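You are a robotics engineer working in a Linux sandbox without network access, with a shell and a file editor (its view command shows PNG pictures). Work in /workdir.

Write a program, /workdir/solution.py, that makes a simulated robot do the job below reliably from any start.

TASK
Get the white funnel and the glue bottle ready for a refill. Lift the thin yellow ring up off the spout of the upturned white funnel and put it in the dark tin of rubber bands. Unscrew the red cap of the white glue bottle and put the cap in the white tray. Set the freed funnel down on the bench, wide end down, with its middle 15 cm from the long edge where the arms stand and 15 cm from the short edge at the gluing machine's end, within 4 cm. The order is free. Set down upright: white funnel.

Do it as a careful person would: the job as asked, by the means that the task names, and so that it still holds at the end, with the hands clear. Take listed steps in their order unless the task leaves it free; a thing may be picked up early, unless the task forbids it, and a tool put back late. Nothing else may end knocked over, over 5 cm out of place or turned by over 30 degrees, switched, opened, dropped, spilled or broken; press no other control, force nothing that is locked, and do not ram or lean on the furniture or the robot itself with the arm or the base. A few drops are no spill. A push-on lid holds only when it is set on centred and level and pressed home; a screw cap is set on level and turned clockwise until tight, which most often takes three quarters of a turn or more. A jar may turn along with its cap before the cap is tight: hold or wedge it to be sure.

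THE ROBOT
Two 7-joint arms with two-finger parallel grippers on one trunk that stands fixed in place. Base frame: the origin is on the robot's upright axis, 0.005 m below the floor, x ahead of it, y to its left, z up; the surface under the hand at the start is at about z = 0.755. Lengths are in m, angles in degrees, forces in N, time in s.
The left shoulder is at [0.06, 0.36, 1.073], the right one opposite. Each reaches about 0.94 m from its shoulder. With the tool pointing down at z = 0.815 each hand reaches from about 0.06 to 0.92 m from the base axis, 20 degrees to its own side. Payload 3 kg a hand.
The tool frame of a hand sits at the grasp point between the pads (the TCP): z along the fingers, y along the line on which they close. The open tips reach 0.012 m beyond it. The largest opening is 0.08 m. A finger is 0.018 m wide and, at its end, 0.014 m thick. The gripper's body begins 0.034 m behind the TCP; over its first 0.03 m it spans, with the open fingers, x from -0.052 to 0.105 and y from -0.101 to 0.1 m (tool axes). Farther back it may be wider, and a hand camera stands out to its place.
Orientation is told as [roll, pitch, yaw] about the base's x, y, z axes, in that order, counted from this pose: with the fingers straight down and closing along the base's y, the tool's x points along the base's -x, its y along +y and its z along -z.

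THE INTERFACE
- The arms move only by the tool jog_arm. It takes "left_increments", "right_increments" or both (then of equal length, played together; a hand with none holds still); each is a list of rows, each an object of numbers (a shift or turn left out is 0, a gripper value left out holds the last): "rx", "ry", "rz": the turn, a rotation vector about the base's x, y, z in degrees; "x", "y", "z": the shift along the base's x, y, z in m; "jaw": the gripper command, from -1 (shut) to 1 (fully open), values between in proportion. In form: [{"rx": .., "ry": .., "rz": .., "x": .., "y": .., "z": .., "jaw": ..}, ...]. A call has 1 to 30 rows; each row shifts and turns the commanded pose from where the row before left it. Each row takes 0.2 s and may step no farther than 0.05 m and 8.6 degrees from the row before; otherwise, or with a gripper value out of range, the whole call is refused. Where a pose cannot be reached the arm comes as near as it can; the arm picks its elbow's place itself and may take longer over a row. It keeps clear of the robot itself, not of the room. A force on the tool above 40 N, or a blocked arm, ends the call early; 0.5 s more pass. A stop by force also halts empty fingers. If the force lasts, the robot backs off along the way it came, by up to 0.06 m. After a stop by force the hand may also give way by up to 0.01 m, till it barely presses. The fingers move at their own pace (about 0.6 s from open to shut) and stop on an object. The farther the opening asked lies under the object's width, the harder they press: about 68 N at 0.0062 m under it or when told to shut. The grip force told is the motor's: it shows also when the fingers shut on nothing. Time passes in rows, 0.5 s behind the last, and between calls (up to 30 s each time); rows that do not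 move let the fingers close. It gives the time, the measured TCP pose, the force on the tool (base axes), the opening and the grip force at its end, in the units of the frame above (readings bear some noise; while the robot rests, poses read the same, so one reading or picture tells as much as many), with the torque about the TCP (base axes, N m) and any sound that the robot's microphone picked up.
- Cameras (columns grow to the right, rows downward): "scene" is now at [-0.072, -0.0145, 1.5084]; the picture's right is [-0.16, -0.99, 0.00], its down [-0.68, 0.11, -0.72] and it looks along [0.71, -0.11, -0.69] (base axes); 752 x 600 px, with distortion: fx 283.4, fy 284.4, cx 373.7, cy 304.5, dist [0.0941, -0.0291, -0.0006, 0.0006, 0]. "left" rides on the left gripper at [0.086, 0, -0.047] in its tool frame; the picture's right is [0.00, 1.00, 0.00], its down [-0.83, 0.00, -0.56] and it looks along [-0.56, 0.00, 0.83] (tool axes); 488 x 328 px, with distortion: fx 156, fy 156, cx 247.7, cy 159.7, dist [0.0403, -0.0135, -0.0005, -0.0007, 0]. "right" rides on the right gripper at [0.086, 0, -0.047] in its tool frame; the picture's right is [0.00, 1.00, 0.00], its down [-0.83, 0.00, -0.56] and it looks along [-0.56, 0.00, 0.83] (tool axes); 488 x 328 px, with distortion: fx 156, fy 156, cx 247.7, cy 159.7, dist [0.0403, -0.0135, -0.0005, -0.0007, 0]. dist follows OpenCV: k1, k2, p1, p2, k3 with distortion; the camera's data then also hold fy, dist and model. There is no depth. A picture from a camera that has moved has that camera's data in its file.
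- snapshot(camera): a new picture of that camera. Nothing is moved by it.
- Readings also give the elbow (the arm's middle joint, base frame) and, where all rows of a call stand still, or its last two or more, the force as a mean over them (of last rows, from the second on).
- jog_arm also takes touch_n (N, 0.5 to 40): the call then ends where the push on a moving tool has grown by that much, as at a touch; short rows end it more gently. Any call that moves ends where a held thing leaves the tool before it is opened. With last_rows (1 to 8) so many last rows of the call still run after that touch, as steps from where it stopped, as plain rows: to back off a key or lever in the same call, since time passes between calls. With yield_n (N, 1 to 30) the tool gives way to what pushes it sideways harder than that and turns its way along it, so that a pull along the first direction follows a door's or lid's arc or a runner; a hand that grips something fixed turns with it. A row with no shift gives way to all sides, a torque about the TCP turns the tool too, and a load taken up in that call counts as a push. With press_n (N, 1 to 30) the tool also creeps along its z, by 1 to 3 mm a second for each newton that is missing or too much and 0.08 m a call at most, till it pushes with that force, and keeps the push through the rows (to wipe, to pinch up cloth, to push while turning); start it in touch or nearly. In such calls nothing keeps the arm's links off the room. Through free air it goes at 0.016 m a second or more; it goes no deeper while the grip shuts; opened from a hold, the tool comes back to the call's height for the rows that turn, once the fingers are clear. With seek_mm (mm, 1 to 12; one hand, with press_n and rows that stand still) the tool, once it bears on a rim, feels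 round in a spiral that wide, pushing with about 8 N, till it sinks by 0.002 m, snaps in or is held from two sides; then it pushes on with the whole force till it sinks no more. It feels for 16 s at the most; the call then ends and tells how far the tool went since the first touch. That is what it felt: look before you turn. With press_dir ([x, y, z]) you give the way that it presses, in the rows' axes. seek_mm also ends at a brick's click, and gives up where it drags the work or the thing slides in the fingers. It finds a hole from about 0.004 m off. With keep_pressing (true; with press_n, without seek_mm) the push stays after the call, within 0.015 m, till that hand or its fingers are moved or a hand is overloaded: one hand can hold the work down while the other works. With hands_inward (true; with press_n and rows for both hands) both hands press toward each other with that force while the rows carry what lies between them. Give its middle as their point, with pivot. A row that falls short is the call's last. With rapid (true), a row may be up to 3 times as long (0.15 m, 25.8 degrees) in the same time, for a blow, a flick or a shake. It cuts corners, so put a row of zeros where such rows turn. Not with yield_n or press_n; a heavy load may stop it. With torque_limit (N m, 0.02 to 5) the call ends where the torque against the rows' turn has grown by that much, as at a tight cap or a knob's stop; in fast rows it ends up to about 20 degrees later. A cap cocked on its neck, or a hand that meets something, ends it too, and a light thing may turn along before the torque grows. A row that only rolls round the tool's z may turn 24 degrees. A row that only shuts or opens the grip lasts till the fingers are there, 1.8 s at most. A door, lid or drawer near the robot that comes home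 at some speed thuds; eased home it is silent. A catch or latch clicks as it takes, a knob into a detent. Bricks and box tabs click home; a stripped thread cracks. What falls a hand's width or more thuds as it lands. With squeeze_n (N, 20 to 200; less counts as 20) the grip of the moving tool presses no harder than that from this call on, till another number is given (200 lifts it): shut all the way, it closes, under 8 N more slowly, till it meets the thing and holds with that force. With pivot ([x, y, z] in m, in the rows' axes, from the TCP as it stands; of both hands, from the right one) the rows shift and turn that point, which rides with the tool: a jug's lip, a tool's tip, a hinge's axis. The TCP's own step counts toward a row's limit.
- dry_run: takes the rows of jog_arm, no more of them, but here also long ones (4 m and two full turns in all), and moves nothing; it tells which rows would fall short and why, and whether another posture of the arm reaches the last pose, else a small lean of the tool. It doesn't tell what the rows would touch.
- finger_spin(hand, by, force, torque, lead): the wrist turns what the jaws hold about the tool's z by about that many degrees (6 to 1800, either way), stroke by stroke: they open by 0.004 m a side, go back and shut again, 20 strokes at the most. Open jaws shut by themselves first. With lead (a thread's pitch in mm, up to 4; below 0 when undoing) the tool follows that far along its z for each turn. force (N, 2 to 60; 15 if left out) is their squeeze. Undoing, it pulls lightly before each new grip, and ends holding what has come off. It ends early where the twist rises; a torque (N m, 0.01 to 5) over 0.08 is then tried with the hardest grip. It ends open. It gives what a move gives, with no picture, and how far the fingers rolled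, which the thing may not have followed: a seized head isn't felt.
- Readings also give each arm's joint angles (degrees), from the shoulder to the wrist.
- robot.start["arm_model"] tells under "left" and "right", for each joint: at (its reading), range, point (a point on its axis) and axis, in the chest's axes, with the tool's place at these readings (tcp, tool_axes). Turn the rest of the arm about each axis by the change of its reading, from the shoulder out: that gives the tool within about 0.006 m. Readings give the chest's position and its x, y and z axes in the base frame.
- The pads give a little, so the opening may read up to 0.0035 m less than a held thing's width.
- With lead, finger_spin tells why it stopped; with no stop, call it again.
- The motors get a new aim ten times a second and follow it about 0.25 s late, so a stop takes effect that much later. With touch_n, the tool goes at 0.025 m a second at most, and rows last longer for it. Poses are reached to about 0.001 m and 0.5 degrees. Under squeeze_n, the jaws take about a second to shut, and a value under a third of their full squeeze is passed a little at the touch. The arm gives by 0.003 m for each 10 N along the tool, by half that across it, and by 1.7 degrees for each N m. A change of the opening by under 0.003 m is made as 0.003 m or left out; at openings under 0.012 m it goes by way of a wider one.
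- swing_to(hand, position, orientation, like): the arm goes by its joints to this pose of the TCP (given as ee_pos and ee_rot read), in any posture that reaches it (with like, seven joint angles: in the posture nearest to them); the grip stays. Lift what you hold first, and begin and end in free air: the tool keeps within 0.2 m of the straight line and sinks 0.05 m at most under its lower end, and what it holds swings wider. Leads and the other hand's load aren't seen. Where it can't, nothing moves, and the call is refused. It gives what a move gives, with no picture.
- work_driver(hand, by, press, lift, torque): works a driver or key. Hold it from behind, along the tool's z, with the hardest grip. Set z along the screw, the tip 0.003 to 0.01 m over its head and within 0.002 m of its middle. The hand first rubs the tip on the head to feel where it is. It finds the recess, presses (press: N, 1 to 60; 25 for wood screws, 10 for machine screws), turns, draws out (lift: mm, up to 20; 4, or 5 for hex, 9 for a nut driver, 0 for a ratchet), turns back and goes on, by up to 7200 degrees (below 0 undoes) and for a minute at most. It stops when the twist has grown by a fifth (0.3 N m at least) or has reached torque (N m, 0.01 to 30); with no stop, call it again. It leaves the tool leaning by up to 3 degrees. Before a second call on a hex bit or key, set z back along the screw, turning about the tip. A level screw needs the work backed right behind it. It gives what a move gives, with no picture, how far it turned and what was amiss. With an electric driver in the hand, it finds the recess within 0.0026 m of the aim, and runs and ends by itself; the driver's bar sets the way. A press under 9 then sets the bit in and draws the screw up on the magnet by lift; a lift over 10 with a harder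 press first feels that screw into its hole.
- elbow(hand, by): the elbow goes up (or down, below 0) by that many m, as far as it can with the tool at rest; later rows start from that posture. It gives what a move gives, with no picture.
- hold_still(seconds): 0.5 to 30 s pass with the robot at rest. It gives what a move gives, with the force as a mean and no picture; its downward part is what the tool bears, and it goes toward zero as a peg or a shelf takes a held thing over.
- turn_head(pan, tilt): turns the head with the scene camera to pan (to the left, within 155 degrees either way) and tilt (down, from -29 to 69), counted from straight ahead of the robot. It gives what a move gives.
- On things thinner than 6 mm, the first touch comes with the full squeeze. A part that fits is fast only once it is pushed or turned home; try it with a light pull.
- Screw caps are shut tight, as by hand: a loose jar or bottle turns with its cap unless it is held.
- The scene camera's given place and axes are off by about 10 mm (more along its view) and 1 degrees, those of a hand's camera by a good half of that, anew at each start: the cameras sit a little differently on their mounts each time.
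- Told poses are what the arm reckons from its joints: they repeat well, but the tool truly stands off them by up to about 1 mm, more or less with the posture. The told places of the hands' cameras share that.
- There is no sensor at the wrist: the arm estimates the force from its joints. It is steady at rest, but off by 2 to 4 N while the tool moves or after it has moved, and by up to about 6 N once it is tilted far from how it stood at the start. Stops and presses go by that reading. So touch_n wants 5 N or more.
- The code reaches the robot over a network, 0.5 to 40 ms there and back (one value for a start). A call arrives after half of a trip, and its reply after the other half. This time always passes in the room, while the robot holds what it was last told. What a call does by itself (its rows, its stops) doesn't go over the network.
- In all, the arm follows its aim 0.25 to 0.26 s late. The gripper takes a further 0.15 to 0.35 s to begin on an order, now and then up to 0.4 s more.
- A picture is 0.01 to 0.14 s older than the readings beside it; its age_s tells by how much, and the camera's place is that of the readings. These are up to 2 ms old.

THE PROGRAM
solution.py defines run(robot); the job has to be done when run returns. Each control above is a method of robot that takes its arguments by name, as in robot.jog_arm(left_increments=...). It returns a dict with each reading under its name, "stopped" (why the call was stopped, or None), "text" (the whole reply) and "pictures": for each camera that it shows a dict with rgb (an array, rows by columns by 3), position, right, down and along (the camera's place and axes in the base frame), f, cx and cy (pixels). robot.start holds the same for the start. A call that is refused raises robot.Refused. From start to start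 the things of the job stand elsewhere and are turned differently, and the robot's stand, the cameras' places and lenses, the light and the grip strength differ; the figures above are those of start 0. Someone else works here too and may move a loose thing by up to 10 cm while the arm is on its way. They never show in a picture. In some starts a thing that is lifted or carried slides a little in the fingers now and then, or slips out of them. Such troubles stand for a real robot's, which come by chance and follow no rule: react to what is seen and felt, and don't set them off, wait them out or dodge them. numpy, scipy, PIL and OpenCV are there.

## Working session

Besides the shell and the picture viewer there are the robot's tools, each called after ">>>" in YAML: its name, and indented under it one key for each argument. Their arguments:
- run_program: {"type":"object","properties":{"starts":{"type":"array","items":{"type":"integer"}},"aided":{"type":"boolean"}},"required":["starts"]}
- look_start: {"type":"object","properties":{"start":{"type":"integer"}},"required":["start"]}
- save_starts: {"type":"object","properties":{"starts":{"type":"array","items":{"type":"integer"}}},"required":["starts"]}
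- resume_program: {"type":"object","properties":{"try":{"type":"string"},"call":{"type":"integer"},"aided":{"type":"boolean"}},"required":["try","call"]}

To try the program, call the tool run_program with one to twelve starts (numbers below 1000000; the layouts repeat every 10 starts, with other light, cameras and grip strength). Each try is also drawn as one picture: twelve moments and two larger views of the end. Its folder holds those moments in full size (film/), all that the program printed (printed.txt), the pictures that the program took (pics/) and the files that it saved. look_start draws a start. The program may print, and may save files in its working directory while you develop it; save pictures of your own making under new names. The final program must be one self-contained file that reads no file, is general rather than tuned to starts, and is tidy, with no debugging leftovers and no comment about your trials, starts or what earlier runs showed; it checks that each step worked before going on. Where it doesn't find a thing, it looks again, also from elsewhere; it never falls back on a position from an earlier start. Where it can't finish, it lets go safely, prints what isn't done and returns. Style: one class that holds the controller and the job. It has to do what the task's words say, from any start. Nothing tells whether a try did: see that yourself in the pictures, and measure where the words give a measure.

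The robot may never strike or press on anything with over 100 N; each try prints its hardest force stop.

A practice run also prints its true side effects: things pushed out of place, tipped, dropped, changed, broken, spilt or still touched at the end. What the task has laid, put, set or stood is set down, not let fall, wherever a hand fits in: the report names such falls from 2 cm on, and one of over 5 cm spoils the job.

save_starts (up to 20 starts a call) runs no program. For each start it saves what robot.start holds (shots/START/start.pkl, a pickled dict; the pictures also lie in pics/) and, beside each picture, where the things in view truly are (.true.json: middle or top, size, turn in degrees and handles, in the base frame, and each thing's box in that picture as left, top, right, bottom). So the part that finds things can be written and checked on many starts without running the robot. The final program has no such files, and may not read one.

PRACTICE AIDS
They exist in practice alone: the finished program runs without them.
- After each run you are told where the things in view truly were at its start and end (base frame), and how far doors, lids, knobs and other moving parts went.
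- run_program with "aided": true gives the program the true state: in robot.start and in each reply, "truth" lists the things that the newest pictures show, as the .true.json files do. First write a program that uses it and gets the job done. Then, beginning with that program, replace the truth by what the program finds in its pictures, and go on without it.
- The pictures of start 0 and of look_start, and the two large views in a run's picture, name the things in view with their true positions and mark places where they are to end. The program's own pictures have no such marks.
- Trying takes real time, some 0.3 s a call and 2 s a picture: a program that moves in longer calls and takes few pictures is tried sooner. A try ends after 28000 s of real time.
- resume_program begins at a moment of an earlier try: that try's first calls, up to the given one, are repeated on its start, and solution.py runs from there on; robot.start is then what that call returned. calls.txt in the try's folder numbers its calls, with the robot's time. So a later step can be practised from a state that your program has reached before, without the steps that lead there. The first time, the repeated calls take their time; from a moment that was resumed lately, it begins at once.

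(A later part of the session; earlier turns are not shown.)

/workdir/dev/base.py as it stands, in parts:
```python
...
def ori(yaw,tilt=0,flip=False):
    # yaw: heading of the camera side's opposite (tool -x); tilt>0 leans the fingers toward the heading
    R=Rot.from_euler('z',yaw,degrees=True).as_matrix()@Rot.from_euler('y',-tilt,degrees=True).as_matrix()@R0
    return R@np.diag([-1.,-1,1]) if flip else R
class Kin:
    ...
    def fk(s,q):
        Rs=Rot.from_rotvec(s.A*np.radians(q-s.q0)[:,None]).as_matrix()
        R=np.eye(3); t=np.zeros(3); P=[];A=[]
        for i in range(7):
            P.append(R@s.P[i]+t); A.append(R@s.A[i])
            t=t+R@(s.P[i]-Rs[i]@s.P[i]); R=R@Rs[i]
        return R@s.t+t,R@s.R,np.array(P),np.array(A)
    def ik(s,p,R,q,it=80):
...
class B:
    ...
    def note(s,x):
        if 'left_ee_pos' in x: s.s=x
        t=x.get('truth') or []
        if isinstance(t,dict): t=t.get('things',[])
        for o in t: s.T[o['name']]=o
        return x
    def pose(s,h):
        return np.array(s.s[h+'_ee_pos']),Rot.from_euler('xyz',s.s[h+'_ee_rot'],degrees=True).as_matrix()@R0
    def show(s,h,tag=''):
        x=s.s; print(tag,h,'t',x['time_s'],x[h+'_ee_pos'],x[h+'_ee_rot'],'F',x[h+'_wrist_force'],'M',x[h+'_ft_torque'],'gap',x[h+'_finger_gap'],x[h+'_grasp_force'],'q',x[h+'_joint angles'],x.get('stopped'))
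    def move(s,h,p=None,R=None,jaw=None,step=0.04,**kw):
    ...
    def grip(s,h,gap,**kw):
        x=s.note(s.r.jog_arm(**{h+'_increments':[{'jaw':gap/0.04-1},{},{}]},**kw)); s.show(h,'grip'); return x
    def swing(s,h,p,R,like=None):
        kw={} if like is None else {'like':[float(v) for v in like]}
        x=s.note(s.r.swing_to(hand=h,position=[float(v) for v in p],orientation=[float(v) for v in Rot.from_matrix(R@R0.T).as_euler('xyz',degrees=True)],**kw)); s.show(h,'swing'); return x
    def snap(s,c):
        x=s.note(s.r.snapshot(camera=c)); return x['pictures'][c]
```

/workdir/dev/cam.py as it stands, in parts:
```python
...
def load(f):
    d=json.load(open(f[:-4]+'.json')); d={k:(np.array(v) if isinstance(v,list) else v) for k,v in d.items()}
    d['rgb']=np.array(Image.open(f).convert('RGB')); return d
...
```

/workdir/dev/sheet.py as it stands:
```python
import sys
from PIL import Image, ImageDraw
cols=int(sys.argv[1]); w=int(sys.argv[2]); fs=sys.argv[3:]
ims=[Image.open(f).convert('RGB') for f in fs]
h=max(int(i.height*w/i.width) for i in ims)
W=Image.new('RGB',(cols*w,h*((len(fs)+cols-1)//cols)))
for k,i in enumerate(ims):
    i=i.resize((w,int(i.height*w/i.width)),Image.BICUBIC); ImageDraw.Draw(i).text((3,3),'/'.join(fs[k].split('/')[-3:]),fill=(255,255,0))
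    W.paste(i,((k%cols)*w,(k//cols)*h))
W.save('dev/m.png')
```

View /workdir/dev/m.png

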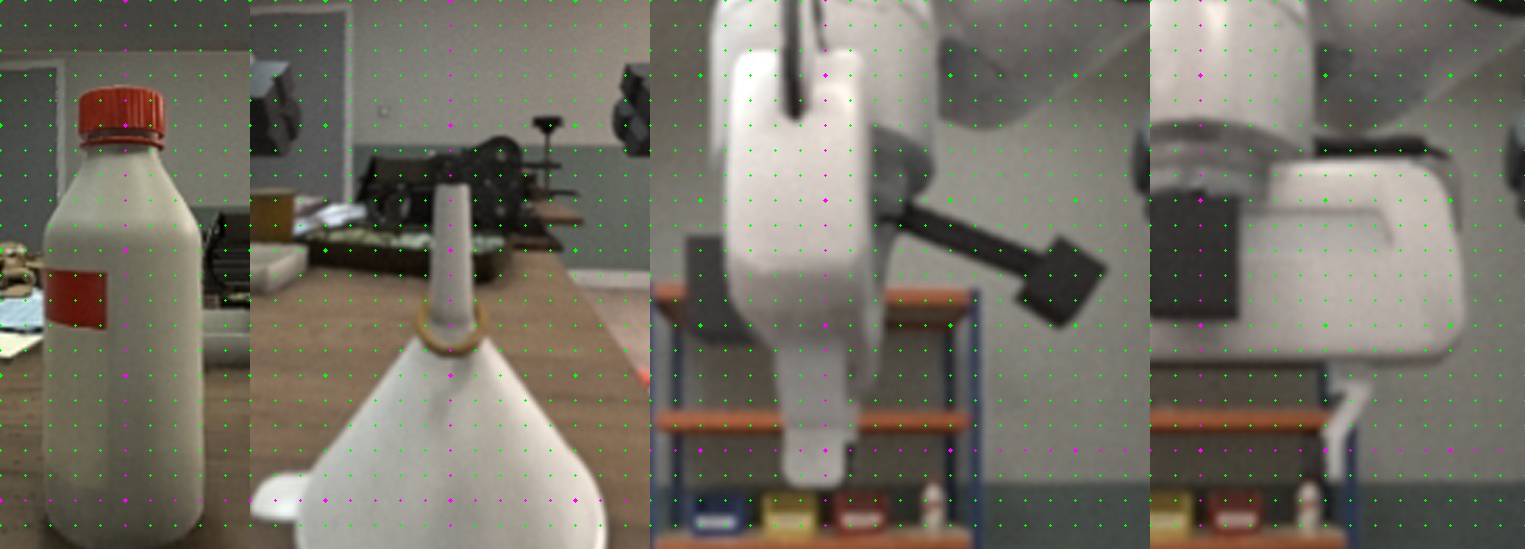

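```bash
cd /workdir; cat dev/base.py > solution.py; cat >> solution.py <<'E'
def run(robot):
    b=B(robot)
    def tr(*ns):
        for n in ns: print('   ',{k:v for k,v in b.T[n].items() if k not in('box',)})
    F=np.array(b.T['yellow pull ring']['centre']); z=b.T['white funnel']['foot_top_z'][0]
    R=ori(0,-35); g=F+[0.012,0,0]-0.004*R[:,2]
    b.move('left',g+[0.03,0,0.12],R,jaw=0.25); b.snap('left')
    b.move('left',g-0.03*R[:,2],R)
    b.move('left',g,R,touch_n=6); b.snap('left')
    b.grip('left',0,squeeze_n=20); b.snap('left'); tr('yellow pull ring','white funnel')
    b.move('left',g+[0,0,0.02],R,step=0.005); b.snap('left'); tr('yellow pull ring','white funnel')
    b.move('left',g+[0,0,0.09],R,step=0.01); b.snap('left'); tr('yellow pull ring','white funnel')
    T=np.array(b.T['rubber band tin']['centre'])
    b.move('left',[0.6,0.2,z+0.18],ori(-80,-35))
    b.move('left',[T[0],T[1],z+0.12],ori(-160,-35)); b.snap('left'); tr('yellow pull ring')
    b.move('left',[T[0],T[1],z+0.06],ori(-160,-35))
    b.move('left',[T[0],T[1],z+0.02],ori(-160,-35),touch_n=5,step=0.003); b.snap('left'); tr('yellow pull ring')
    b.grip('left',0.045); b.snap('left'); tr('yellow pull ring')
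    b.move('left',[T[0],T[1],z+0.15],ori(-160,-35)); b.snap('left'); tr('yellow pull ring')
    b.move('left',[F[0],F[1],z+0.2],ori(0))
    b.move('left',[F[0],F[1],z+0.105],ori(0),step=0.02); b.snap('left')
    b.grip('left',0,squeeze_n=25)
    b.move('left',[F[0],F[1],z+0.125],ori(0),step=0.01); b.snap('left'); tr('white funnel')
    b.move('left',[0.57,0.194,z+0.125],ori(0),step=0.02); b.snap('left'); tr('white funnel')
    b.move('left',[0.57,0.194,z+0.1],ori(0),step=0.003,touch_n=5)
    b.grip('left',0.05)
    b.move('left',[0.57,0.194,z+0.25],ori(0)); b.snap('left'); tr('white funnel')
E
```

```text
(no output)
```

>>> run_program:
  starts: [0]
  aided: true

```text
start 0: the program ran to its end; ended at 41 s after 33 calls; force stops 0; side effects: none; picture: runs/005_start0/film.png
truly, at the start (base frame, m): yellow pull ring middle [0.468, 0.224, 0.828], turned -90.0 degrees; rubber band tin middle [0.85, 0.166, 0.774], turned 110.0 degrees; glue bottle middle [0.543, -0.083, 0.839], turned 44.0 degrees; white work tray middle [0.767, -0.033, 0.77], turned 95.0 degrees; white funnel middle [0.468, 0.214, 0.817], turned -90.0 degrees; bench back strip top [0.602, -0.355, 0.755], turned 95.0 degrees; red bottle cap middle [0.543, -0.083, 0.918], turned 44.0 degrees; batch card middle [0.772, -0.219, 0.764], turned 104.0 degrees; glued block of batch cards middle [0.768, -0.224, 0.76], turned 97.0 degrees
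truly, at the end (base frame, m): yellow pull ring middle [0.864, 0.171, 0.791], turned 110.0 degrees; rubber band tin middle [0.851, 0.165, 0.774], turned 110.0 degrees; glue bottle middle [0.543, -0.083, 0.839], turned 44.0 degrees; white work tray middle [0.767, -0.033, 0.77], turned 95.0 degrees; white funnel middle [0.569, 0.185, 0.817], turned -89.0 degrees; bench back strip top [0.602, -0.355, 0.755], turned 95.0 degrees; red bottle cap middle [0.543, -0.083, 0.918], turned 44.0 degrees; tangle of rubber bands middle [0.793, 0.234, 0.774], turned 110.0 degrees; tangle of rubber bands middle [0.823, 0.153, 0.774], turned 110.0 degrees; tangle of rubber bands middle [0.849, 0.255, 0.774], turned 110.0 degrees; tangle of rubber bands middle [0.852, 0.075, 0.774], turned 110.0 degrees; tangle of rubber bands middle [0.88, 0.176, 0.774], turned 110.0 degrees; tangle of rubber bands middle [0.908, 0.096, 0.774], turned 110.0 degrees; batch card middle [0.772, -0.219, 0.764], turned 104.0 degrees; glued block of batch cards middle [0.768, -0.224, 0.76], turned 97.0 degrees
71.7, -63.3, 30.7, -99.5] None
    {'name': 'yellow pull ring', 'centre': [0.864, 0.172, 0.791], 'size': [0.031, 0.067, 0.007], 'yaw': 110.0, 'tilt': 13, 'foot_top_z': [0.779, 0.802]}
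move err 0.0007 left t 22.6 [0.8499, 0.1653, 0.9048] [0.2, 34.8, -159.7] F [0.4, -0.3, -1.3] M [-0.08, 0.03, 0.18] gap 0.045 0.0 q [3.0, 50.2, 17.1, 77.0, -57.9, 36.0, -105.9] None
    {'name': 'yellow pull ring', 'centre': [0.864, 0.171, 0.791], 'size': [0.031, 0.067, 0.007], 'yaw': 110.0, 'tilt': 13, 'foot_top_z': [0.78, 0.802]}
move err 0.0012 left t 27.3 [0.4685, 0.2245, 0.956] [-0.2, 0.0, 0.0] F [-0.1, -0.2, 0.0] M [0.08, -0.06, 0.01] gap 0.045 0.1 q [6.2, -10.0, 12.4, 148.8, 3.5, 41.0, 15.7] None
move err 0.0005 left t 29.1 [0.4679, 0.224, 0.8595] [0.4, 0.1, -0.2] F [-0.1, -0.7, 0.4] M [0.13, 0.01, 0.04] gap 0.045 0.2 q [5.9, 4.7, 12.1, 150.7, -3.2, 25.0, 20.7] None
grip left t 32.6 [0.4679, 0.224, 0.8595] [0.4, 0.1, -0.3] F [0.0, -0.8, 0.3] M [0.12, 0.0, 0.04] gap 0.0165 20.5 q [5.9, 4.7, 12.1, 150.7, -3.3, 25.0, 20.7] None
move err 0.0009 left t 33.8 [0.4673, 0.2237, 0.8796] [-0.1, -0.2, -0.3] F [-0.7, -0.2, 0.0] M [0.05, -0.14, 0.11] gap 0.0165 20.6 q [5.8, 1.0, 12.6, 151.1, -0.4, 27.6, 18.5] None
    {'name': 'white funnel', 'centre': [0.467, 0.213, 0.838], 'size': [0.135, 0.115, 0.125], 'yaw': -90.0, 'tilt': 1, 'foot_top_z': [0.774, 0.901]}
move err 0.0010 left t 35.6 [0.5708, 0.1935, 0.8803] [0.1, 0.0, 0.2] F [-1.3, 0.4, 0.5] M [-0.16, -0.15, -0.01] gap 0.0165 20.5 q [6.8, 15.6, 11.1, 129.9, -5.3, 34.9, 22.0] None
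    {'name': 'white funnel', 'centre': [0.571, 0.183, 0.838], 'size': [0.135, 0.115, 0.125], 'yaw': -89.0, 'tilt': 0, 'foot_top_z': [0.775, 0.901]}
move err 0.0044 left t 38.1 [0.5703, 0.1936, 0.8594] [0.0, -0.1, 0.2] F [-1.2, 0.5, 0.5] M [-0.03, -0.03, 0.08] gap 0.0165 20.5 q [7.2, 18.1, 10.5, 130.2, -6.2, 32.0, 22.6] stopped in row 9 (left hand): the force on the tool changed by as much as was asked; the commanded pose now lies on the row's line, as far along as the tool got
grip left t 39.9 [0.5695, 0.1947, 0.8595] [0.0, -0.1, 0.2] F [-0.5, -1.5, 0.9] M [0.19, 0.0, 0.21] gap 0.0494 0.1 q [7.1, 18.0, 10.5, 130.4, -6.2, 31.9, 22.5] None
move err 0.0006 left t 41.2 [0.5699, 0.1935, 1.0047] [0.0, 0.1, 0.2] F [-0.2, -0.1, 0.6] M [0.04, 0.15, -0.02] gap 0.0494 0.1 q [6.0, 2.5, 12.2, 125.8, -0.6, 51.8, 18.7] None
    {'name': 'white funnel', 'centre': [0.569, 0.185, 0.817], 'size': [0.135, 0.115, 0.125], 'yaw': -89.0, 'tilt': 0, 'foot_top_z': [0.755, 0.88]}
```

```bash
cd /workdir; d=$(ls -d runs/* | tail -1); cut -c1-200 $d/printed.txt; python3 dev/sheet.py 4 420 $(ls $d/pics/*.png | grep -v scene | grep -v 000_)
```

```text
move err 0.0011 left t 1.9 [0.5113, 0.2235, 0.951] [0.1, 34.9, -0.1] F [-1.6, -0.6, 1.0] M [0.09, -0.11, 0.09] gap 0.0499 0.2 q [5.9, 16.2, 8.3, 114.0, 5.8, 84.0, 12.0] None
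move err 0.0012 left t 3.1 [0.5005, 0.2246, 0.8561] [0.0, 35.1, -0.1] F [-1.9, -1.4, 1.0] M [0.19, -0.2, 0.0] gap 0.0499 0.1 q [6.3, 24.1, 8.0, 118.5, 5.3, 71.9, 11.3] None
move err 0.0007 left t 4.9 [0.4816, 0.2242, 0.8312] [0.0, 35.1, 0.4] F [-1.4, -0.9, 2.0] M [0.29, -0.25, -0.03] gap 0.0499 0.1 q [6.6, 24.6, 8.1, 122.5, 5.8, 67.3, 11.4] None
grip left t 8.1 [0.4818, 0.2243, 0.8314] [0.0, 35.1, 0.4] F [-1.4, -1.0, 1.9] M [0.29, -0.24, -0.02] gap 0.027 17.1 q [6.6, 24.6, 8.1, 122.5, 5.8, 67.3, 11.4] None
    {'name': 'yellow pull ring', 'centre': [0.468, 0.224, 0.828], 'size': [0.031, 0.067, 0.007], 'yaw': -90.0, 'tilt': 1, 'foot_top_z': [0.824, 0.832]}
    {'name': 'white funnel', 'centre': [0.468, 0.214, 0.817], 'size': [0.135, 0.115, 0.125], 'yaw': -90.0, 'tilt': 0, 'foot_top_z': [0.755, 0.88]}
move err 0.0007 left t 9.4 [0.4826, 0.2234, 0.8516] [0.0, 35.0, -0.1] F [-0.5, -1.0, -0.4] M [0.25, -0.03, -0.03] gap 0.027 17.2 q [6.5, 22.3, 8.3, 122.3, 5.8, 69.7, 11.4] None
    {'name': 'yellow pull ring', 'centre': [0.469, 0.223, 0.849], 'size': [0.031, 0.067, 0.007], 'yaw': -90.0, 'tilt': 1, 'foot_top_z': [0.845, 0.853]}
    {'name': 'white funnel', 'centre': [0.468, 0.213, 0.817], 'size': [0.135, 0.115, 0.125], 'yaw': -90.0, 'tilt': 0, 'foot_top_z': [0.755, 0.88]}
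move err 0.0004 left t 11.4 [0.482, 0.2239, 0.9216] [0.0, 35.0, -0.1] F [-2.1, -0.5, 1.2] M [0.03, -0.03, -0.03] gap 0.027 17.0 q [6.1, 14.5, 8.6, 121.5, 6.5, 78.2, 11.7] None
    {'name': 'yellow pull ring', 'centre': [0.468, 0.224, 0.919], 'size': [0.031, 0.067, 0.007], 'yaw': -90.0, 'tilt': 1, 'foot_top_z': [0.915, 0.923]}
    {'name': 'white funnel', 'centre': [0.468, 0.213, 0.817], 'size': [0.135, 0.115, 0.125], 'yaw': -90.0, 'tilt': 0, 'foot_top_z': [0.755, 0.88]}
move err 0.0007 left t 14.0 [0.6006, 0.2, 0.9347] [0.0, 34.9, -80.1] F [-1.5, -0.4, -0.7] M [0.0, -0.11, -0.14] gap 0.027 17.5 q [12.6, 24.3, 14.1, 106.5, -34.2, 76.0, -37.2] None
move err 0.0009 left t 16.7 [0.8494, 0.1663, 0.8744] [-0.4, 35.3, -160.2] F [-0.3, 0.1, -1.4] M [-0.11, -0.04, -0.04] gap 0.027 17.6 q [3.6, 53.0, 16.1, 76.2, -61.0, 34.6, -103.1] None
    {'name': 'yellow pull ring', 'centre': [0.863, 0.171, 0.871], 'size': [0.031, 0.067, 0.007], 'yaw': 110.0, 'tilt': 1, 'foot_top_z': [0.867, 0.875]}
move err 0.0004 left t 17.8 [0.8499, 0.1662, 0.8153] [0.1, 34.9, -159.8] F [0.5, 0.0, -1.6] M [0.11, 0.03, 0.22] gap 0.027 17.1 q [5.2, 59.5, 13.5, 72.6, -63.0, 31.3, -100.0] None
move err 0.0278 left t 19.6 [0.8495, 0.1654, 0.8028] [0.2, 34.9, -159.8] F [0.5, -0.2, -0.5] M [-0.03, -0.02, 0.05] gap 0.027 17.1 q [5.6, 61.0, 13.0, 71.6, -63.3, 30.8, -99.5] stopped in row 7 (left 
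    {'name': 'yellow pull ring', 'centre': [0.863, 0.17, 0.799], 'size': [0.031, 0.067, 0.007], 'yaw': 110.0, 'tilt': 1, 'foot_top_z': [0.795, 0.803]}
grip left t 21.2 [0.8495, 0.1665, 0.8029] [0.2, 34.9, -159.8] F [0.0, 1.2, -0.3] M [-0.12, -0.17, 0.01] gap 0.045 0.1 q [5.5, 60.9, 12.9, 71.7, -63.3, 30.7, -99.5] None
    {'name': 'yellow pull ring', 'centre': [0.864, 0.172, 0.791], 'size': [0.031, 0.067, 0.007], 'yaw': 110.0, 'tilt': 13, 'foot_top_z': [0.779, 0.802]}
move err 0.0007 left t 22.6 [0.8499, 0.1653, 0.9048] [0.2, 34.8, -159.7] F [0.4, -0.3, -1.3] M [-0.08, 0.03, 0.18] gap 0.045 0.0 q [3.0, 50.2, 17.1, 77.0, -57.9, 36.0, -105.9] None
    {'name': 'yellow pull ring', 'centre': [0.864, 0.171, 0.791], 'size': [0.031, 0.067, 0.007], 'yaw': 110.0, 'tilt': 13, 'foot_top_z': [0.78, 0.802]}
move err 0.0012 left t 27.3 [0.4685, 0.2245, 0.956] [-0.2, 0.0, 0.0] F [-0.1, -0.2, 0.0] M [0.08, -0.06, 0.01] gap 0.045 0.1 q [6.2, -10.0, 12.4, 148.8, 3.5, 41.0, 15.7] None
move err 0.0005 left t 29.1 [0.4679, 0.224, 0.8595] [0.4, 0.1, -0.2] F [-0.1, -0.7, 0.4] M [0.13, 0.01, 0.04] gap 0.045 0.2 q [5.9, 4.7, 12.1, 150.7, -3.2, 25.0, 20.7] None
grip left t 32.6 [0.4679, 0.224, 0.8595] [0.4, 0.1, -0.3] F [0.0, -0.8, 0.3] M [0.12, 0.0, 0.04] gap 0.0165 20.5 q [5.9, 4.7, 12.1, 150.7, -3.3, 25.0, 20.7] None
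move err 0.0009 left t 33.8 [0.4673, 0.2237, 0.8796] [-0.1, -0.2, -0.3] F [-0.7, -0.2, 0.0] M [0.05, -0.14, 0.11] gap 0.0165 20.6 q [5.8, 1.0, 12.6, 151.1, -0.4, 27.6, 18.5] None
    {'name': 'white funnel', 'centre': [0.467, 0.213, 0.838], 'size': [0.135, 0.115, 0.125], 'yaw': -90.0, 'tilt': 1, 'foot_top_z': [0.774, 0.901]}
move err 0.0010 left t 35.6 [0.5708, 0.1935, 0.8803] [0.1, 0.0, 0.2] F [-1.3, 0.4, 0.5] M [-0.16, -0.15, -0.01] gap 0.0165 20.5 q [6.8, 15.6, 11.1, 129.9, -5.3, 34.9, 22.0] None
    {'name': 'white funnel', 'centre': [0.571, 0.183, 0.838], 'size': [0.135, 0.115, 0.125], 'yaw': -89.0, 'tilt': 0, 'foot_top_z': [0.775, 0.901]}
move err 0.0044 left t 38.1 [0.5703, 0.1936, 0.8594] [0.0, -0.1, 0.2] F [-1.2, 0.5, 0.5] M [-0.03, -0.03, 0.08] gap 0.0165 20.5 q [7.2, 18.1, 10.5, 130.2, -6.2, 32.0, 22.6] stopped in row 9 (left hand
grip left t 39.9 [0.5695, 0.1947, 0.8595] [0.0, -0.1, 0.2] F [-0.5, -1.5, 0.9] M [0.19, 0.0, 0.21] gap 0.0494 0.1 q [7.1, 18.0, 10.5, 130.4, -6.2, 31.9, 22.5] None
move err 0.0006 left t 41.2 [0.5699, 0.1935, 1.0047] [0.0, 0.1, 0.2] F [-0.2, -0.1, 0.6] M [0.04, 0.15, -0.02] gap 0.0494 0.1 q [6.0, 2.5, 12.2, 125.8, -0.6, 51.8, 18.7] None
    {'name': 'white funnel', 'centre': [0.569, 0.185, 0.817], 'size': [0.135, 0.115, 0.125], 'yaw': -89.0, 'tilt': 0, 'foot_top_z': [0.755, 0.88]}
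```

View /workdir/dev/m.png

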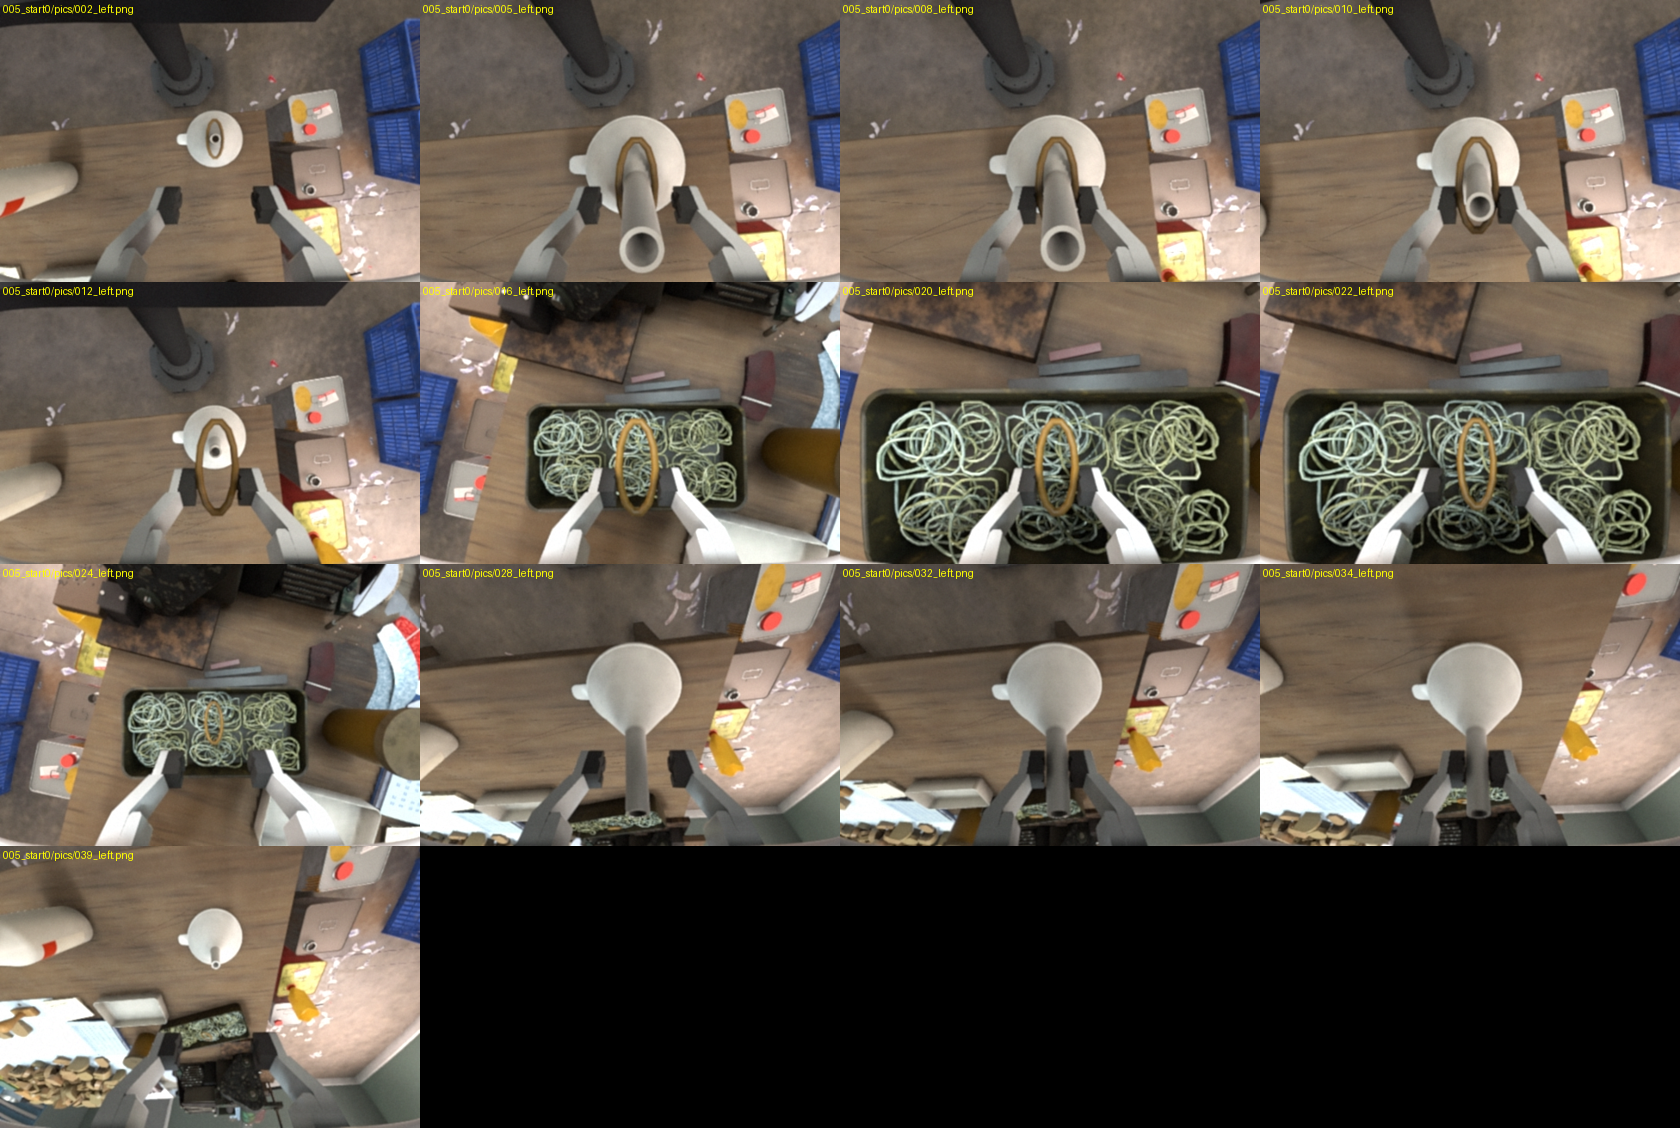

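```bash
cd /workdir; cat >> dev/base.py <<'E'
TOOL=np.array([[0,0,-.135,.046],[0,0,-.17,.048],[0,0,-.21,.05],[0,0,-.25,.046],[0,.065,-.125,.025],[0,-.065,-.125,.025],[.09,0,-.06,.02],[.055,0,-.08,.012],[-.032,0,-.06,.022]]+[[0,y,z,.026] for y in(-.078,-.04,0,.04,.078) for z in(-.06,-.085)])
def spheres(K,h,q):
    t,R,P,A=K.fk(q); side=1 if h=='right' else -1
    f=A[4]*side; W=P[4]
    S=[np.r_[P[3]+A[3]*k,.065] for k in(-.05,.05)]+[np.r_[W-f*k,.06] for k in(.37,.3,.22)]+[np.r_[W-f*k+side*A[5]*o,r] for k,o,r in((.16,.05,.05),(.08,.08,.045),(0,.075,.055),(0,0,.055))]
    return np.vstack([S,np.c_[t+TOOL[:,:3]@R.T,TOOL[:,3]]])
E
cd dev; cat > hold.py <<'E'
from base import *
import json,time
rng=np.random.default_rng(0)
for s in (0,1,5,6,7,9):
    d=pickle.load(open(f'../shots/{s}/start.pkl','rb'))
    T={o['name']:o for o in json.load(open(f'../shots/{s}/pics/000_scene.true.json'))['things']}
    G=np.array(T['glue bottle']['centre']); z=T['glue bottle']['foot_top_z'][0]
    print('start',s,G)
    for h,hs in(('left',range(-130,-10,20)),('right',range(10,131,20))):
        K=Kin(d,h)
        for hd in hs:
            best=None
            for k in range(10):
                q0=K.q0+rng.normal(size=7)*[20,20,30,10,100,30,80]
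                q,e,m=K.ik(np.r_[G[:2],z+.07],ori(hd,90,True),np.clip(q0,K.rng[:,0],K.rng[:,1]),50)
                if e>1e-3: continue
                S=spheres(K,h,q); c=(S[:,2]-S[:,3]-z).min()
                sc=min(m/20,c/0.02)
                if best is None or sc>best[0]: best=(sc,m,c,q)
            if best and best[0]>0.3: print('  ',h,hd,'marg %.0f clr %.3f'%best[1:3],best[3].round())
E
time python3 hold.py
```

```text
start 0 [ 0.543 -0.083  0.839]
   left -130 marg 35 clr 0.016 [ 24.  64.  -1.  77.  78. 101.  38.]
   left -110 marg 43 clr 0.016 [ 8. 56. 20. 97. 81. 76. 30.]
   left -90 marg 48 clr 0.016 [  4.  51.  26. 110. 103.  65.  16.]
   left -70 marg 28 clr 0.016 [ 18.  44.  15. 119. 136.  70.   5.]
   left -50 marg 17 clr 0.016 [-20.  68.  54. 120. 147.  56. -37.]
   left -30 marg 18 clr 0.016 [  93.   55.  -42.  120. -146.   60.   21.]
   right 10 marg 29 clr 0.016 [  87.   47.  -40.  137. -135.   67.   17.]
   right 30 marg 17 clr 0.015 [-46.  71.  55. 139. 147.  68. -50.]
   right 50 marg 33 clr 0.016 [-38.  55.  48. 135. 131.  59. -23.]
   right 70 marg 43 clr 0.016 [ -7.  40.  19. 131. 115.  75.   4.]
   right 90 marg 46 clr 0.016 [-31.  53.  41. 121.  78.  60.  18.]
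   right 110 marg 50 clr 0.016 [ 12.  49.  -5. 107.  81.  98.  24.]
   right 130 marg 42 clr 0.016 [  1.  57.   9.  90.  57. 102.  32.]
start 1 [ 0.406 -0.22   0.831]
   left -130 marg 36 clr 0.016 [19. 63. 29. 89. 70. 72. 35.]
   left -110 marg 42 clr 0.016 [ 17.  57.  31. 103.  95.  61.  20.]
   left -90 marg 35 clr 0.016 [ 30.  49.  19. 112. 129.  66.   6.]
   left -70 marg 21 clr 0.016 [ -0.  69.  53. 114. 143.  52. -33.]
   left -50 marg 13 clr 0.016 [ 105.   56.  -40.  117. -151.   62.   21.]
   left -30 marg 34 clr 0.016 [  92.   50.  -24.  113. -130.   63.   -3.]
   right 10 marg 9 clr 0.016 [  84.   41.  -27.  165. -130.   90.   28.]
   right 30 marg 11 clr 0.016 [-65.  56.  39. 163. 124.  76. -42.]
   right 50 marg 14 clr 0.016 [-42.  38.  26. 160. 113.  81. -19.]
   right 70 marg 19 clr 0.016 [  89.  -75. -123.  155.   57.   28.    7.]
   right 90 marg 32 clr 0.016 [ 12.  38. -21. 142.  86. 103.   1.]
   right 110 marg 27 clr 0.016 [ 104.  -72. -125.  137.   13.   59.   45.]
   right 130 marg 27 clr 0.016 [ 115.  -72. -126.  125.    5.   78.   50.]
start 5 [ 0.72  -0.284  0.833]
   right 10 marg 15 clr 0.016 [-57.  74.  56. 118. 149.  57. -43.]
   right 30 marg 28 clr 0.016 [-31.  49.  28. 116. 136.  63.  -3.]
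   right 50 marg 45 clr 0.016 [-36.  54.  31. 109. 106.  60.  12.]
   right 70 marg 45 clr 0.016 [-11.  54.   0.  98.  98.  85.  28.]
   right 90 marg 35 clr 0.016 [-16.  64.   6.  79.  76.  94.  38.]
   right 110 marg 17 clr 0.016 [-10.  82.  -5.  44.  74. 117.  49.]
start 6 [ 0.533 -0.039  0.837]
   left -130 marg 39 clr 0.016 [14. 60.  7. 85. 68. 97. 35.]
   left -110 marg 46 clr 0.016 [  2.  53.  21. 103.  78.  77.  27.]
   left -90 marg 51 clr 0.016 [  1.  48.  24. 115. 101.  68.  14.]
   left -70 marg 39 clr 0.016 [ -7.  48.  34. 123. 125.  62.  -3.]
   left -50 marg 21 clr 0.016 [-27.  68.  54. 126. 143.  56. -37.]
   right 10 marg 28 clr 0.016 [  73.   40.  -25.  134. -136.   73.    6.]
   right 30 marg 16 clr 0.016 [ 103.   63.  -52.  136. -148.   67.   40.]
   right 50 marg 27 clr 0.016 [-32.  57.  49. 134. 137.  61. -27.]
   right 70 marg 45 clr 0.016 [-23.  49.  39. 129. 114.  61.  -3.]
   right 90 marg 52 clr 0.016 [-11.  47.  26. 121.  92.  70.  14.]
   right 110 marg 49 clr 0.016 [ -0.  50.  14. 108.  76.  85.  25.]
   right 130 marg 41 clr 0.016 [ 3. 58. 12. 91. 59. 98. 33.]
start 7 [ 0.427 -0.307  0.843]
   left -130 marg 25 clr 0.016 [28. 74. 30. 67. 68. 71. 46.]
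   left -110 marg 37 clr 0.016 [32. 62. 23. 85. 99. 61. 29.]
   left -90 marg 35 clr 0.016 [ 21.  64.  40.  92. 120.  45.   4.]
   left -70 marg 17 clr 0.016 [ 13.  72.  52.  96. 147.  45. -30.]
   left -50 marg 17 clr 0.016 [ 103.   65.  -43.   97. -147.   48.   19.]
   left -30 marg 39 clr 0.016 [  89.   57.  -23.   93. -125.   55.  -13.]
   right 10 marg 9 clr 0.016 [ -71.  -70.  139.  165. -125.   72.   58.]
   right 30 marg 10 clr 0.016 [-51.  34.  24. 164. 122.  87. -20.]
   right 50 marg 16 clr 0.016 [  1.  32. -22. 158. 111. 103.  -3.]
   right 70 marg 27 clr 0.016 [ -4.  33. -19. 147.  90. 100.   1.]
   right 90 marg 38 clr 0.016 [-15.  36.  -8. 136.  69.  97.   6.]
   right 110 marg 50 clr 0.016 [  3.  43. -22. 124.  60. 111.   6.]
   right 130 marg 53 clr 0.016 [  1.  46. -14. 113.  44. 113.   7.]
start 9 [ 0.622 -0.362  0.826]
   right 10 marg 18 clr 0.016 [-56.  50.  40. 137. 146.  72. -24.]
   right 30 marg 41 clr 0.016 [-51.  46.  33. 132. 123.  67.  -7.]
   right 50 marg 48 clr 0.016 [ -6.  43. -14. 126. 116.  93.  15.]
   right 70 marg 49 clr 0.016 [-42.  50.  21. 113.  77.  78.  22.]
   right 90 marg 44 clr 0.016 [-14.  55.  -9.  96.  76. 106.  26.]
   right 110 marg 34 clr 0.016 [-21.  65.   1.  77.  56. 113.  32.]
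   right 130 marg 19 clr 0.016 [-19.  80.   6.  47.  43. 130.  38.]
real	0m7.109s
user	0m7.172s
sys	0m0.057s
```

```bash
cd /workdir; cat dev/base.py > solution.py; cat >> solution.py <<'E'
def run(robot):
    b=B(robot)
    def tr(*ns):
        for n in ns: print('   ',[b.T[n][k] for k in('name','centre','yaw','tilt')])
    G=np.array(b.T['red bottle cap']['centre']); z=b.T['white funnel']['foot_top_z'][0]
    R=ori(80,90,True); g=np.r_[G[:2],z+0.07]-0.004*R[:,2]
    pre=g-0.08*R[:,2]
    q,e,m=b.K['right'].ik(pre+[0,0,.2],R,[-15,45,25,125,100,70,10]); print(q,e,m)
    b.swing('right',pre+[0,0,.2],R,q); b.snap('right')
    b.move('right',pre,R,step=0.03); b.snap('right')
    b.move('right',g,R,touch_n=8); b.snap('right')
    b.grip('right',0,squeeze_n=50); b.snap('scene'); tr('glue bottle','red bottle cap')
    b.move('left',G+[0,0,0.08],ori(-90),jaw=0.4); b.snap('left')
    b.move('left',G+[0,0,0.003],ori(-90),step=0.015); b.snap('left'); b.snap('right'); b.snap('scene')
    b.grip('left',0,squeeze_n=50)
    for k in range(5):
        x=b.note(robot.jog_arm(left_increments=[{'rz':(1,2,5,8,8)[k],'z':(1,2,5,8,8)[k]*0.003/360}]*5)); b.show('left','turn'); b.snap('right'); tr('glue bottle','red bottle cap')
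    x=b.note(robot.finger_spin(hand='left',by=-900,force=30,lead=-3)); b.show('left','spin'); print(x['text'][-500:]); b.snap('right'); tr('glue bottle','red bottle cap')
    p,Rl=b.pose('left')
    b.move('left',p+[0,0,0.04],touch_n=8); b.snap('right'); b.snap('left'); tr('glue bottle','red bottle cap')
    print('.'*1500)
E
```

```text
(no output)
```

>>> run_program:
  starts: [0]
  aided: true

```text
start 0: the program ran to its end; ended at 47 s after 30 calls; force stops 0; side effects: glue bottle is still touched; glue bottle/cap is still touched; picture: runs/006_start0/film.png
truly, at the start (base frame, m): yellow pull ring middle [0.468, 0.224, 0.828], turned -90.0 degrees; rubber band tin middle [0.85, 0.166, 0.774], turned 110.0 degrees; glue bottle middle [0.543, -0.083, 0.839], turned 44.0 degrees; white work tray middle [0.767, -0.033, 0.77], turned 95.0 degrees; white funnel middle [0.468, 0.214, 0.817], turned -90.0 degrees; bench back strip top [0.602, -0.355, 0.755], turned 95.0 degrees; red bottle cap middle [0.543, -0.083, 0.918], turned 44.0 degrees; batch card middle [0.772, -0.219, 0.764], turned 104.0 degrees; glued block of batch cards middle [0.768, -0.224, 0.76], turned 97.0 degrees
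truly, at the end (base frame, m): yellow pull ring middle [0.468, 0.224, 0.828], turned -90.0 degrees; rubber band tin middle [0.85, 0.166, 0.774], turned 110.0 degrees; glue bottle middle [0.543, -0.084, 0.839], turned 44.0 degrees; white work tray middle [0.767, -0.033, 0.77], turned 95.0 degrees; white funnel middle [0.468, 0.214, 0.817], turned -90.0 degrees; red bottle cap middle [0.542, -0.083, 0.967], turned 15.0 degrees; batch card middle [0.772, -0.219, 0.764], turned 104.0 degrees; glued block of batch cards middle [0.768, -0.224, 0.76], turned 97.0 degrees; tangle of rubber bands middle [0.851, 0.076, 0.774], turned 110.0 degrees; rubber stamp middle [0.777, -0.349, 0.795], turned 95.0 degrees; tangle of rubber bands middle [0.822, 0.154, 0.774], turned 110.0 degrees; tally sheet middle [0.905, -0.193, 0.769], its own corners [[0.997, -0.255, 0.768], [0.994, -0.127, 0.769], [0.814, -0.131, 0.769], [0.817, -0.259, 0.768]], 100% lying open; glue pot lid middle [0.923, -0.042, 0.838], turned 95.0 degrees; yellow glue pot middle [0.923, -0.042, 0.797], turned 95.0 degrees; tally book middle [0.921, -0.193, 0.763], turned 91.0 degrees; tangle of rubber bands middle [0.793, 0.235, 0.774], turned 110.0 degrees
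52 26.5 q [45.8, 27.3, -3.7, 102.1, 2.1, 50.6, 101.6] it has come off its thread and is still held
.5427, -0.0866, 0.8247]
right_ee_rot: [-60.9, 90.0, -161.2]
right_wrist_force: [0.5, 2.2, 3.2]
right_ft_torque: [-0.29, 0.13, -0.1]
right_finger_gap: 0.0619
right_grasp_force: 40.5
right_joint angles: [-18.8, 44.4, 28.1, 126.4, 98.4, 68.8, 9.2]
right_elbow: [0.3311, -0.4109, 1.2479]
chest position: [0.0, -0.0, 1.0731]
chest axes: [[1.0, 0.0, 0.0], [0.0, 1.0, 0.0], [0.0, 0.0, 1.0]]
head pan, tilt: [-9.0, 43.7]
fingers rolled: -210.0
strokes: 2
stopped: it has come off its thread and is still held
    ['glue bottle', [0.543, -0.084, 0.839], 44.0, 0]
    ['red bottle cap', [0.543, -0.084, 0.926], 15.0, 0]
move err 0.0009 left t 46.7 [0.5425, -0.083, 0.9697] [0.0, -0.1, 60.3] F [-0.7, -0.9, -0.1] M [0.13, -0.03, 0.05] gap 0.0352 40.8 q [45.9, 24.1, -3.7, 100.7, 1.8, 55.2, 101.8] None
    ['glue bottle', [0.543, -0.084, 0.839], 44.0, 0]
    ['red bottle cap', [0.542, -0.083, 0.967], 15.0, 0]
.........................................................................................................................................................................................................................................................................................................................................................................................................................................................................................................................................................................................................................................................................................................................................................................................................................................................................................................................................................................................................................................................................................................................................................................................................................................................................................................................................................................................................................................................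...................................................................................................
```

```bash
cd /workdir; d=$(ls -d runs/* | tail -1); cut -c1-300 $d/printed.txt; python3 dev/sheet.py 4 420 $(ls $d/pics/*.png | grep -v 000_ | sed -n '2,3p;5,8p;14,15p')
```

```text
[-31.07149121   6.26302463  31.22586471 142.2425432   96.76263697
  81.9560843   31.64355914] 4.0203399853704775e-16 31.757456800316902
swing right t 3.0 [0.5285, -0.1657, 1.0255] [-32.7, 90.0, -132.4] F [2.1, 2.9, 2.2] M [-0.33, 0.19, 0.0] gap 0.08 0.1 q [-28.6, 6.1, 28.6, 142.1, 96.6, 82.3, 31.9] None
move err 0.0004 right t 5.0 [0.5281, -0.1659, 0.825] [122.6, 90.0, 22.5] F [1.0, 3.9, 2.3] M [-0.42, 0.26, -0.13] gap 0.08 0.0 q [-25.0, 41.2, 23.4, 130.6, 90.3, 74.6, 10.1] None
move err 0.0009 right t 8.8 [0.5426, -0.0862, 0.8246] [-12.5, 90.0, -112.8] F [-0.2, 2.5, 2.2] M [-0.35, -0.01, -0.2] gap 0.08 0.1 q [-18.8, 44.4, 28.2, 126.4, 98.4, 68.7, 9.2] None
grip right t 11.0 [0.5428, -0.0864, 0.8247] [-42.0, 90.0, -142.2] F [0.0, 3.2, 2.7] M [-0.37, -0.07, -0.2] gap 0.0619 39.7 q [-18.8, 44.4, 28.1, 126.4, 98.4, 68.7, 9.3] None
    ['glue bottle', [0.543, -0.083, 0.839], 44.0, 0]
    ['red bottle cap', [0.543, -0.083, 0.918], 44.0, 0]
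move err 0.0004 left t 14.4 [0.5433, -0.0829, 0.9978] [-0.2, 0.0, -90.3] F [-1.3, 0.3, 1.3] M [0.03, 0.04, 0.03] gap 0.056 0.0 q [23.6, 24.0, 21.6, 98.6, -9.9, 59.5, -41.6] None
move err 0.0007 left t 16.1 [0.5432, -0.0826, 0.9215] [0.3, -0.1, -89.6] F [-1.8, -0.4, 0.1] M [-0.02, -0.23, 0.06] gap 0.056 0.1 q [24.7, 29.4, 20.0, 102.4, -12.8, 50.1, -39.1] None
grip left t 18.9 [0.5429, -0.0826, 0.9211] [0.1, 0.0, -89.8] F [-1.4, -0.3, 0.9] M [-0.06, -0.09, 0.03] gap 0.0352 40.7 q [24.6, 29.5, 20.1, 102.2, -12.7, 50.4, -39.4] None
turn left t 20.4 [0.543, -0.0826, 0.9213] [-0.1, -0.1, -86.3] F [-3.2, 0.2, 0.5] M [-0.15, 0.09, -0.77] gap 0.0352 40.9 q [25.1, 29.4, 19.5, 102.1, -12.2, 50.5, -36.3] None
    ['glue bottle', [0.543, -0.084, 0.839], 46.0, 0]
    ['red bottle cap', [0.543, -0.084, 0.918], 48.0, 0]
turn left t 22.0 [0.5431, -0.0828, 0.9214] [-0.1, 0.0, -75.9] F [-4.4, -0.3, 0.1] M [0.1, -0.11, -0.5] gap 0.0352 41.1 q [26.6, 29.3, 17.8, 102.0, -11.1, 50.5, -26.6] None
    ['glue bottle', [0.543, -0.084, 0.839], 45.0, 0]
    ['red bottle cap', [0.543, -0.084, 0.918], 58.0, 0]
turn left t 23.6 [0.5428, -0.0828, 0.9217] [0.0, -0.1, -49.7] F [-3.6, 0.3, 4.3] M [0.01, -0.13, -0.01] gap 0.0352 40.5 q [30.5, 28.6, 13.4, 102.3, -8.4, 50.0, -2.0] None
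    ['glue bottle', [0.543, -0.084, 0.839], 44.0, 0]
    ['red bottle cap', [0.543, -0.084, 0.919], 84.0, 0]
turn left t 25.3 [0.5427, -0.0829, 0.922] [0.0, -0.1, -10.0] F [-3.2, -1.0, 3.2] M [0.02, -0.03, 0.18] gap 0.0352 41.2 q [36.4, 28.0, 6.9, 102.4, -4.3, 49.8, 35.3] None
    ['glue bottle', [0.543, -0.083, 0.839], 44.0, 0]
    ['red bottle cap', [0.543, -0.083, 0.919], 124.0, 0]
turn left t 26.9 [0.543, -0.0828, 0.9225] [0.1, 0.1, 30.5] F [-4.0, -2.3, 1.2] M [0.07, 0.03, 0.04] gap 0.0352 40.9 q [42.2, 27.9, 0.4, 102.2, -0.2, 50.0, 73.1] None
    ['glue bottle', [0.543, -0.083, 0.839], 44.0, 0]
    ['red bottle cap', [0.544, -0.083, 0.92], 164.0, 0]
spin left t 44.5 [0.5427, -0.0834, 0.9289] [0.0, -0.1, 60.3] F [-1.0, -0.4, -0.9] M [0.02, -0.16, 0.05] gap 0.0352 26.5 q [45.8, 27.3, -3.7, 102.1, 2.1, 50.6, 101.6] it has come off its thread and is still held
.5427, -0.0866, 0.8247]
right_ee_rot: [-60.9, 90.0, -161.2]
right_wrist_force: [0.5, 2.2, 3.2]
right_ft_torque: [-0.29, 0.13, -0.1]
right_finger_gap: 0.0619
right_grasp_force: 40.5
right_joint angles: [-18.8, 44.4, 28.1, 126.4, 98.4, 68.8, 9.2]
right_elbow: [0.3311, -0.4109, 1.2479]
chest position: [0.0, -0.0, 1.0731]
chest axes: [[1.0, 0.0, 0.0], [0.0, 1.0, 0.0], [0.0, 0.0, 1.0]]
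head pan, tilt: [-9.0, 43.7]
fingers rolled: -210.0
strokes: 2
stopped: it has come off its thread and is still held
    ['glue bottle', [0.543, -0.084, 0.839], 44.0, 0]
    ['red bottle cap', [0.543, -0.084, 0.926], 15.0, 0]
move err 0.0009 left t 46.7 [0.5425, -0.083, 0.9697] [0.0, -0.1, 60.3] F [-0.7, -0.9, -0.1] M [0.13, -0.03, 0.05] gap 0.0352 40.8 q [45.9, 24.1, -3.7, 100.7, 1.8, 55.2, 101.8] None
    ['glue bottle', [0.543, -0.084, 0.839], 44.0, 0]
    ['red bottle cap', [0.542, -0.083, 0.967], 15.0, 0]
............................................................................................................................................................................................................................................................................................................
```

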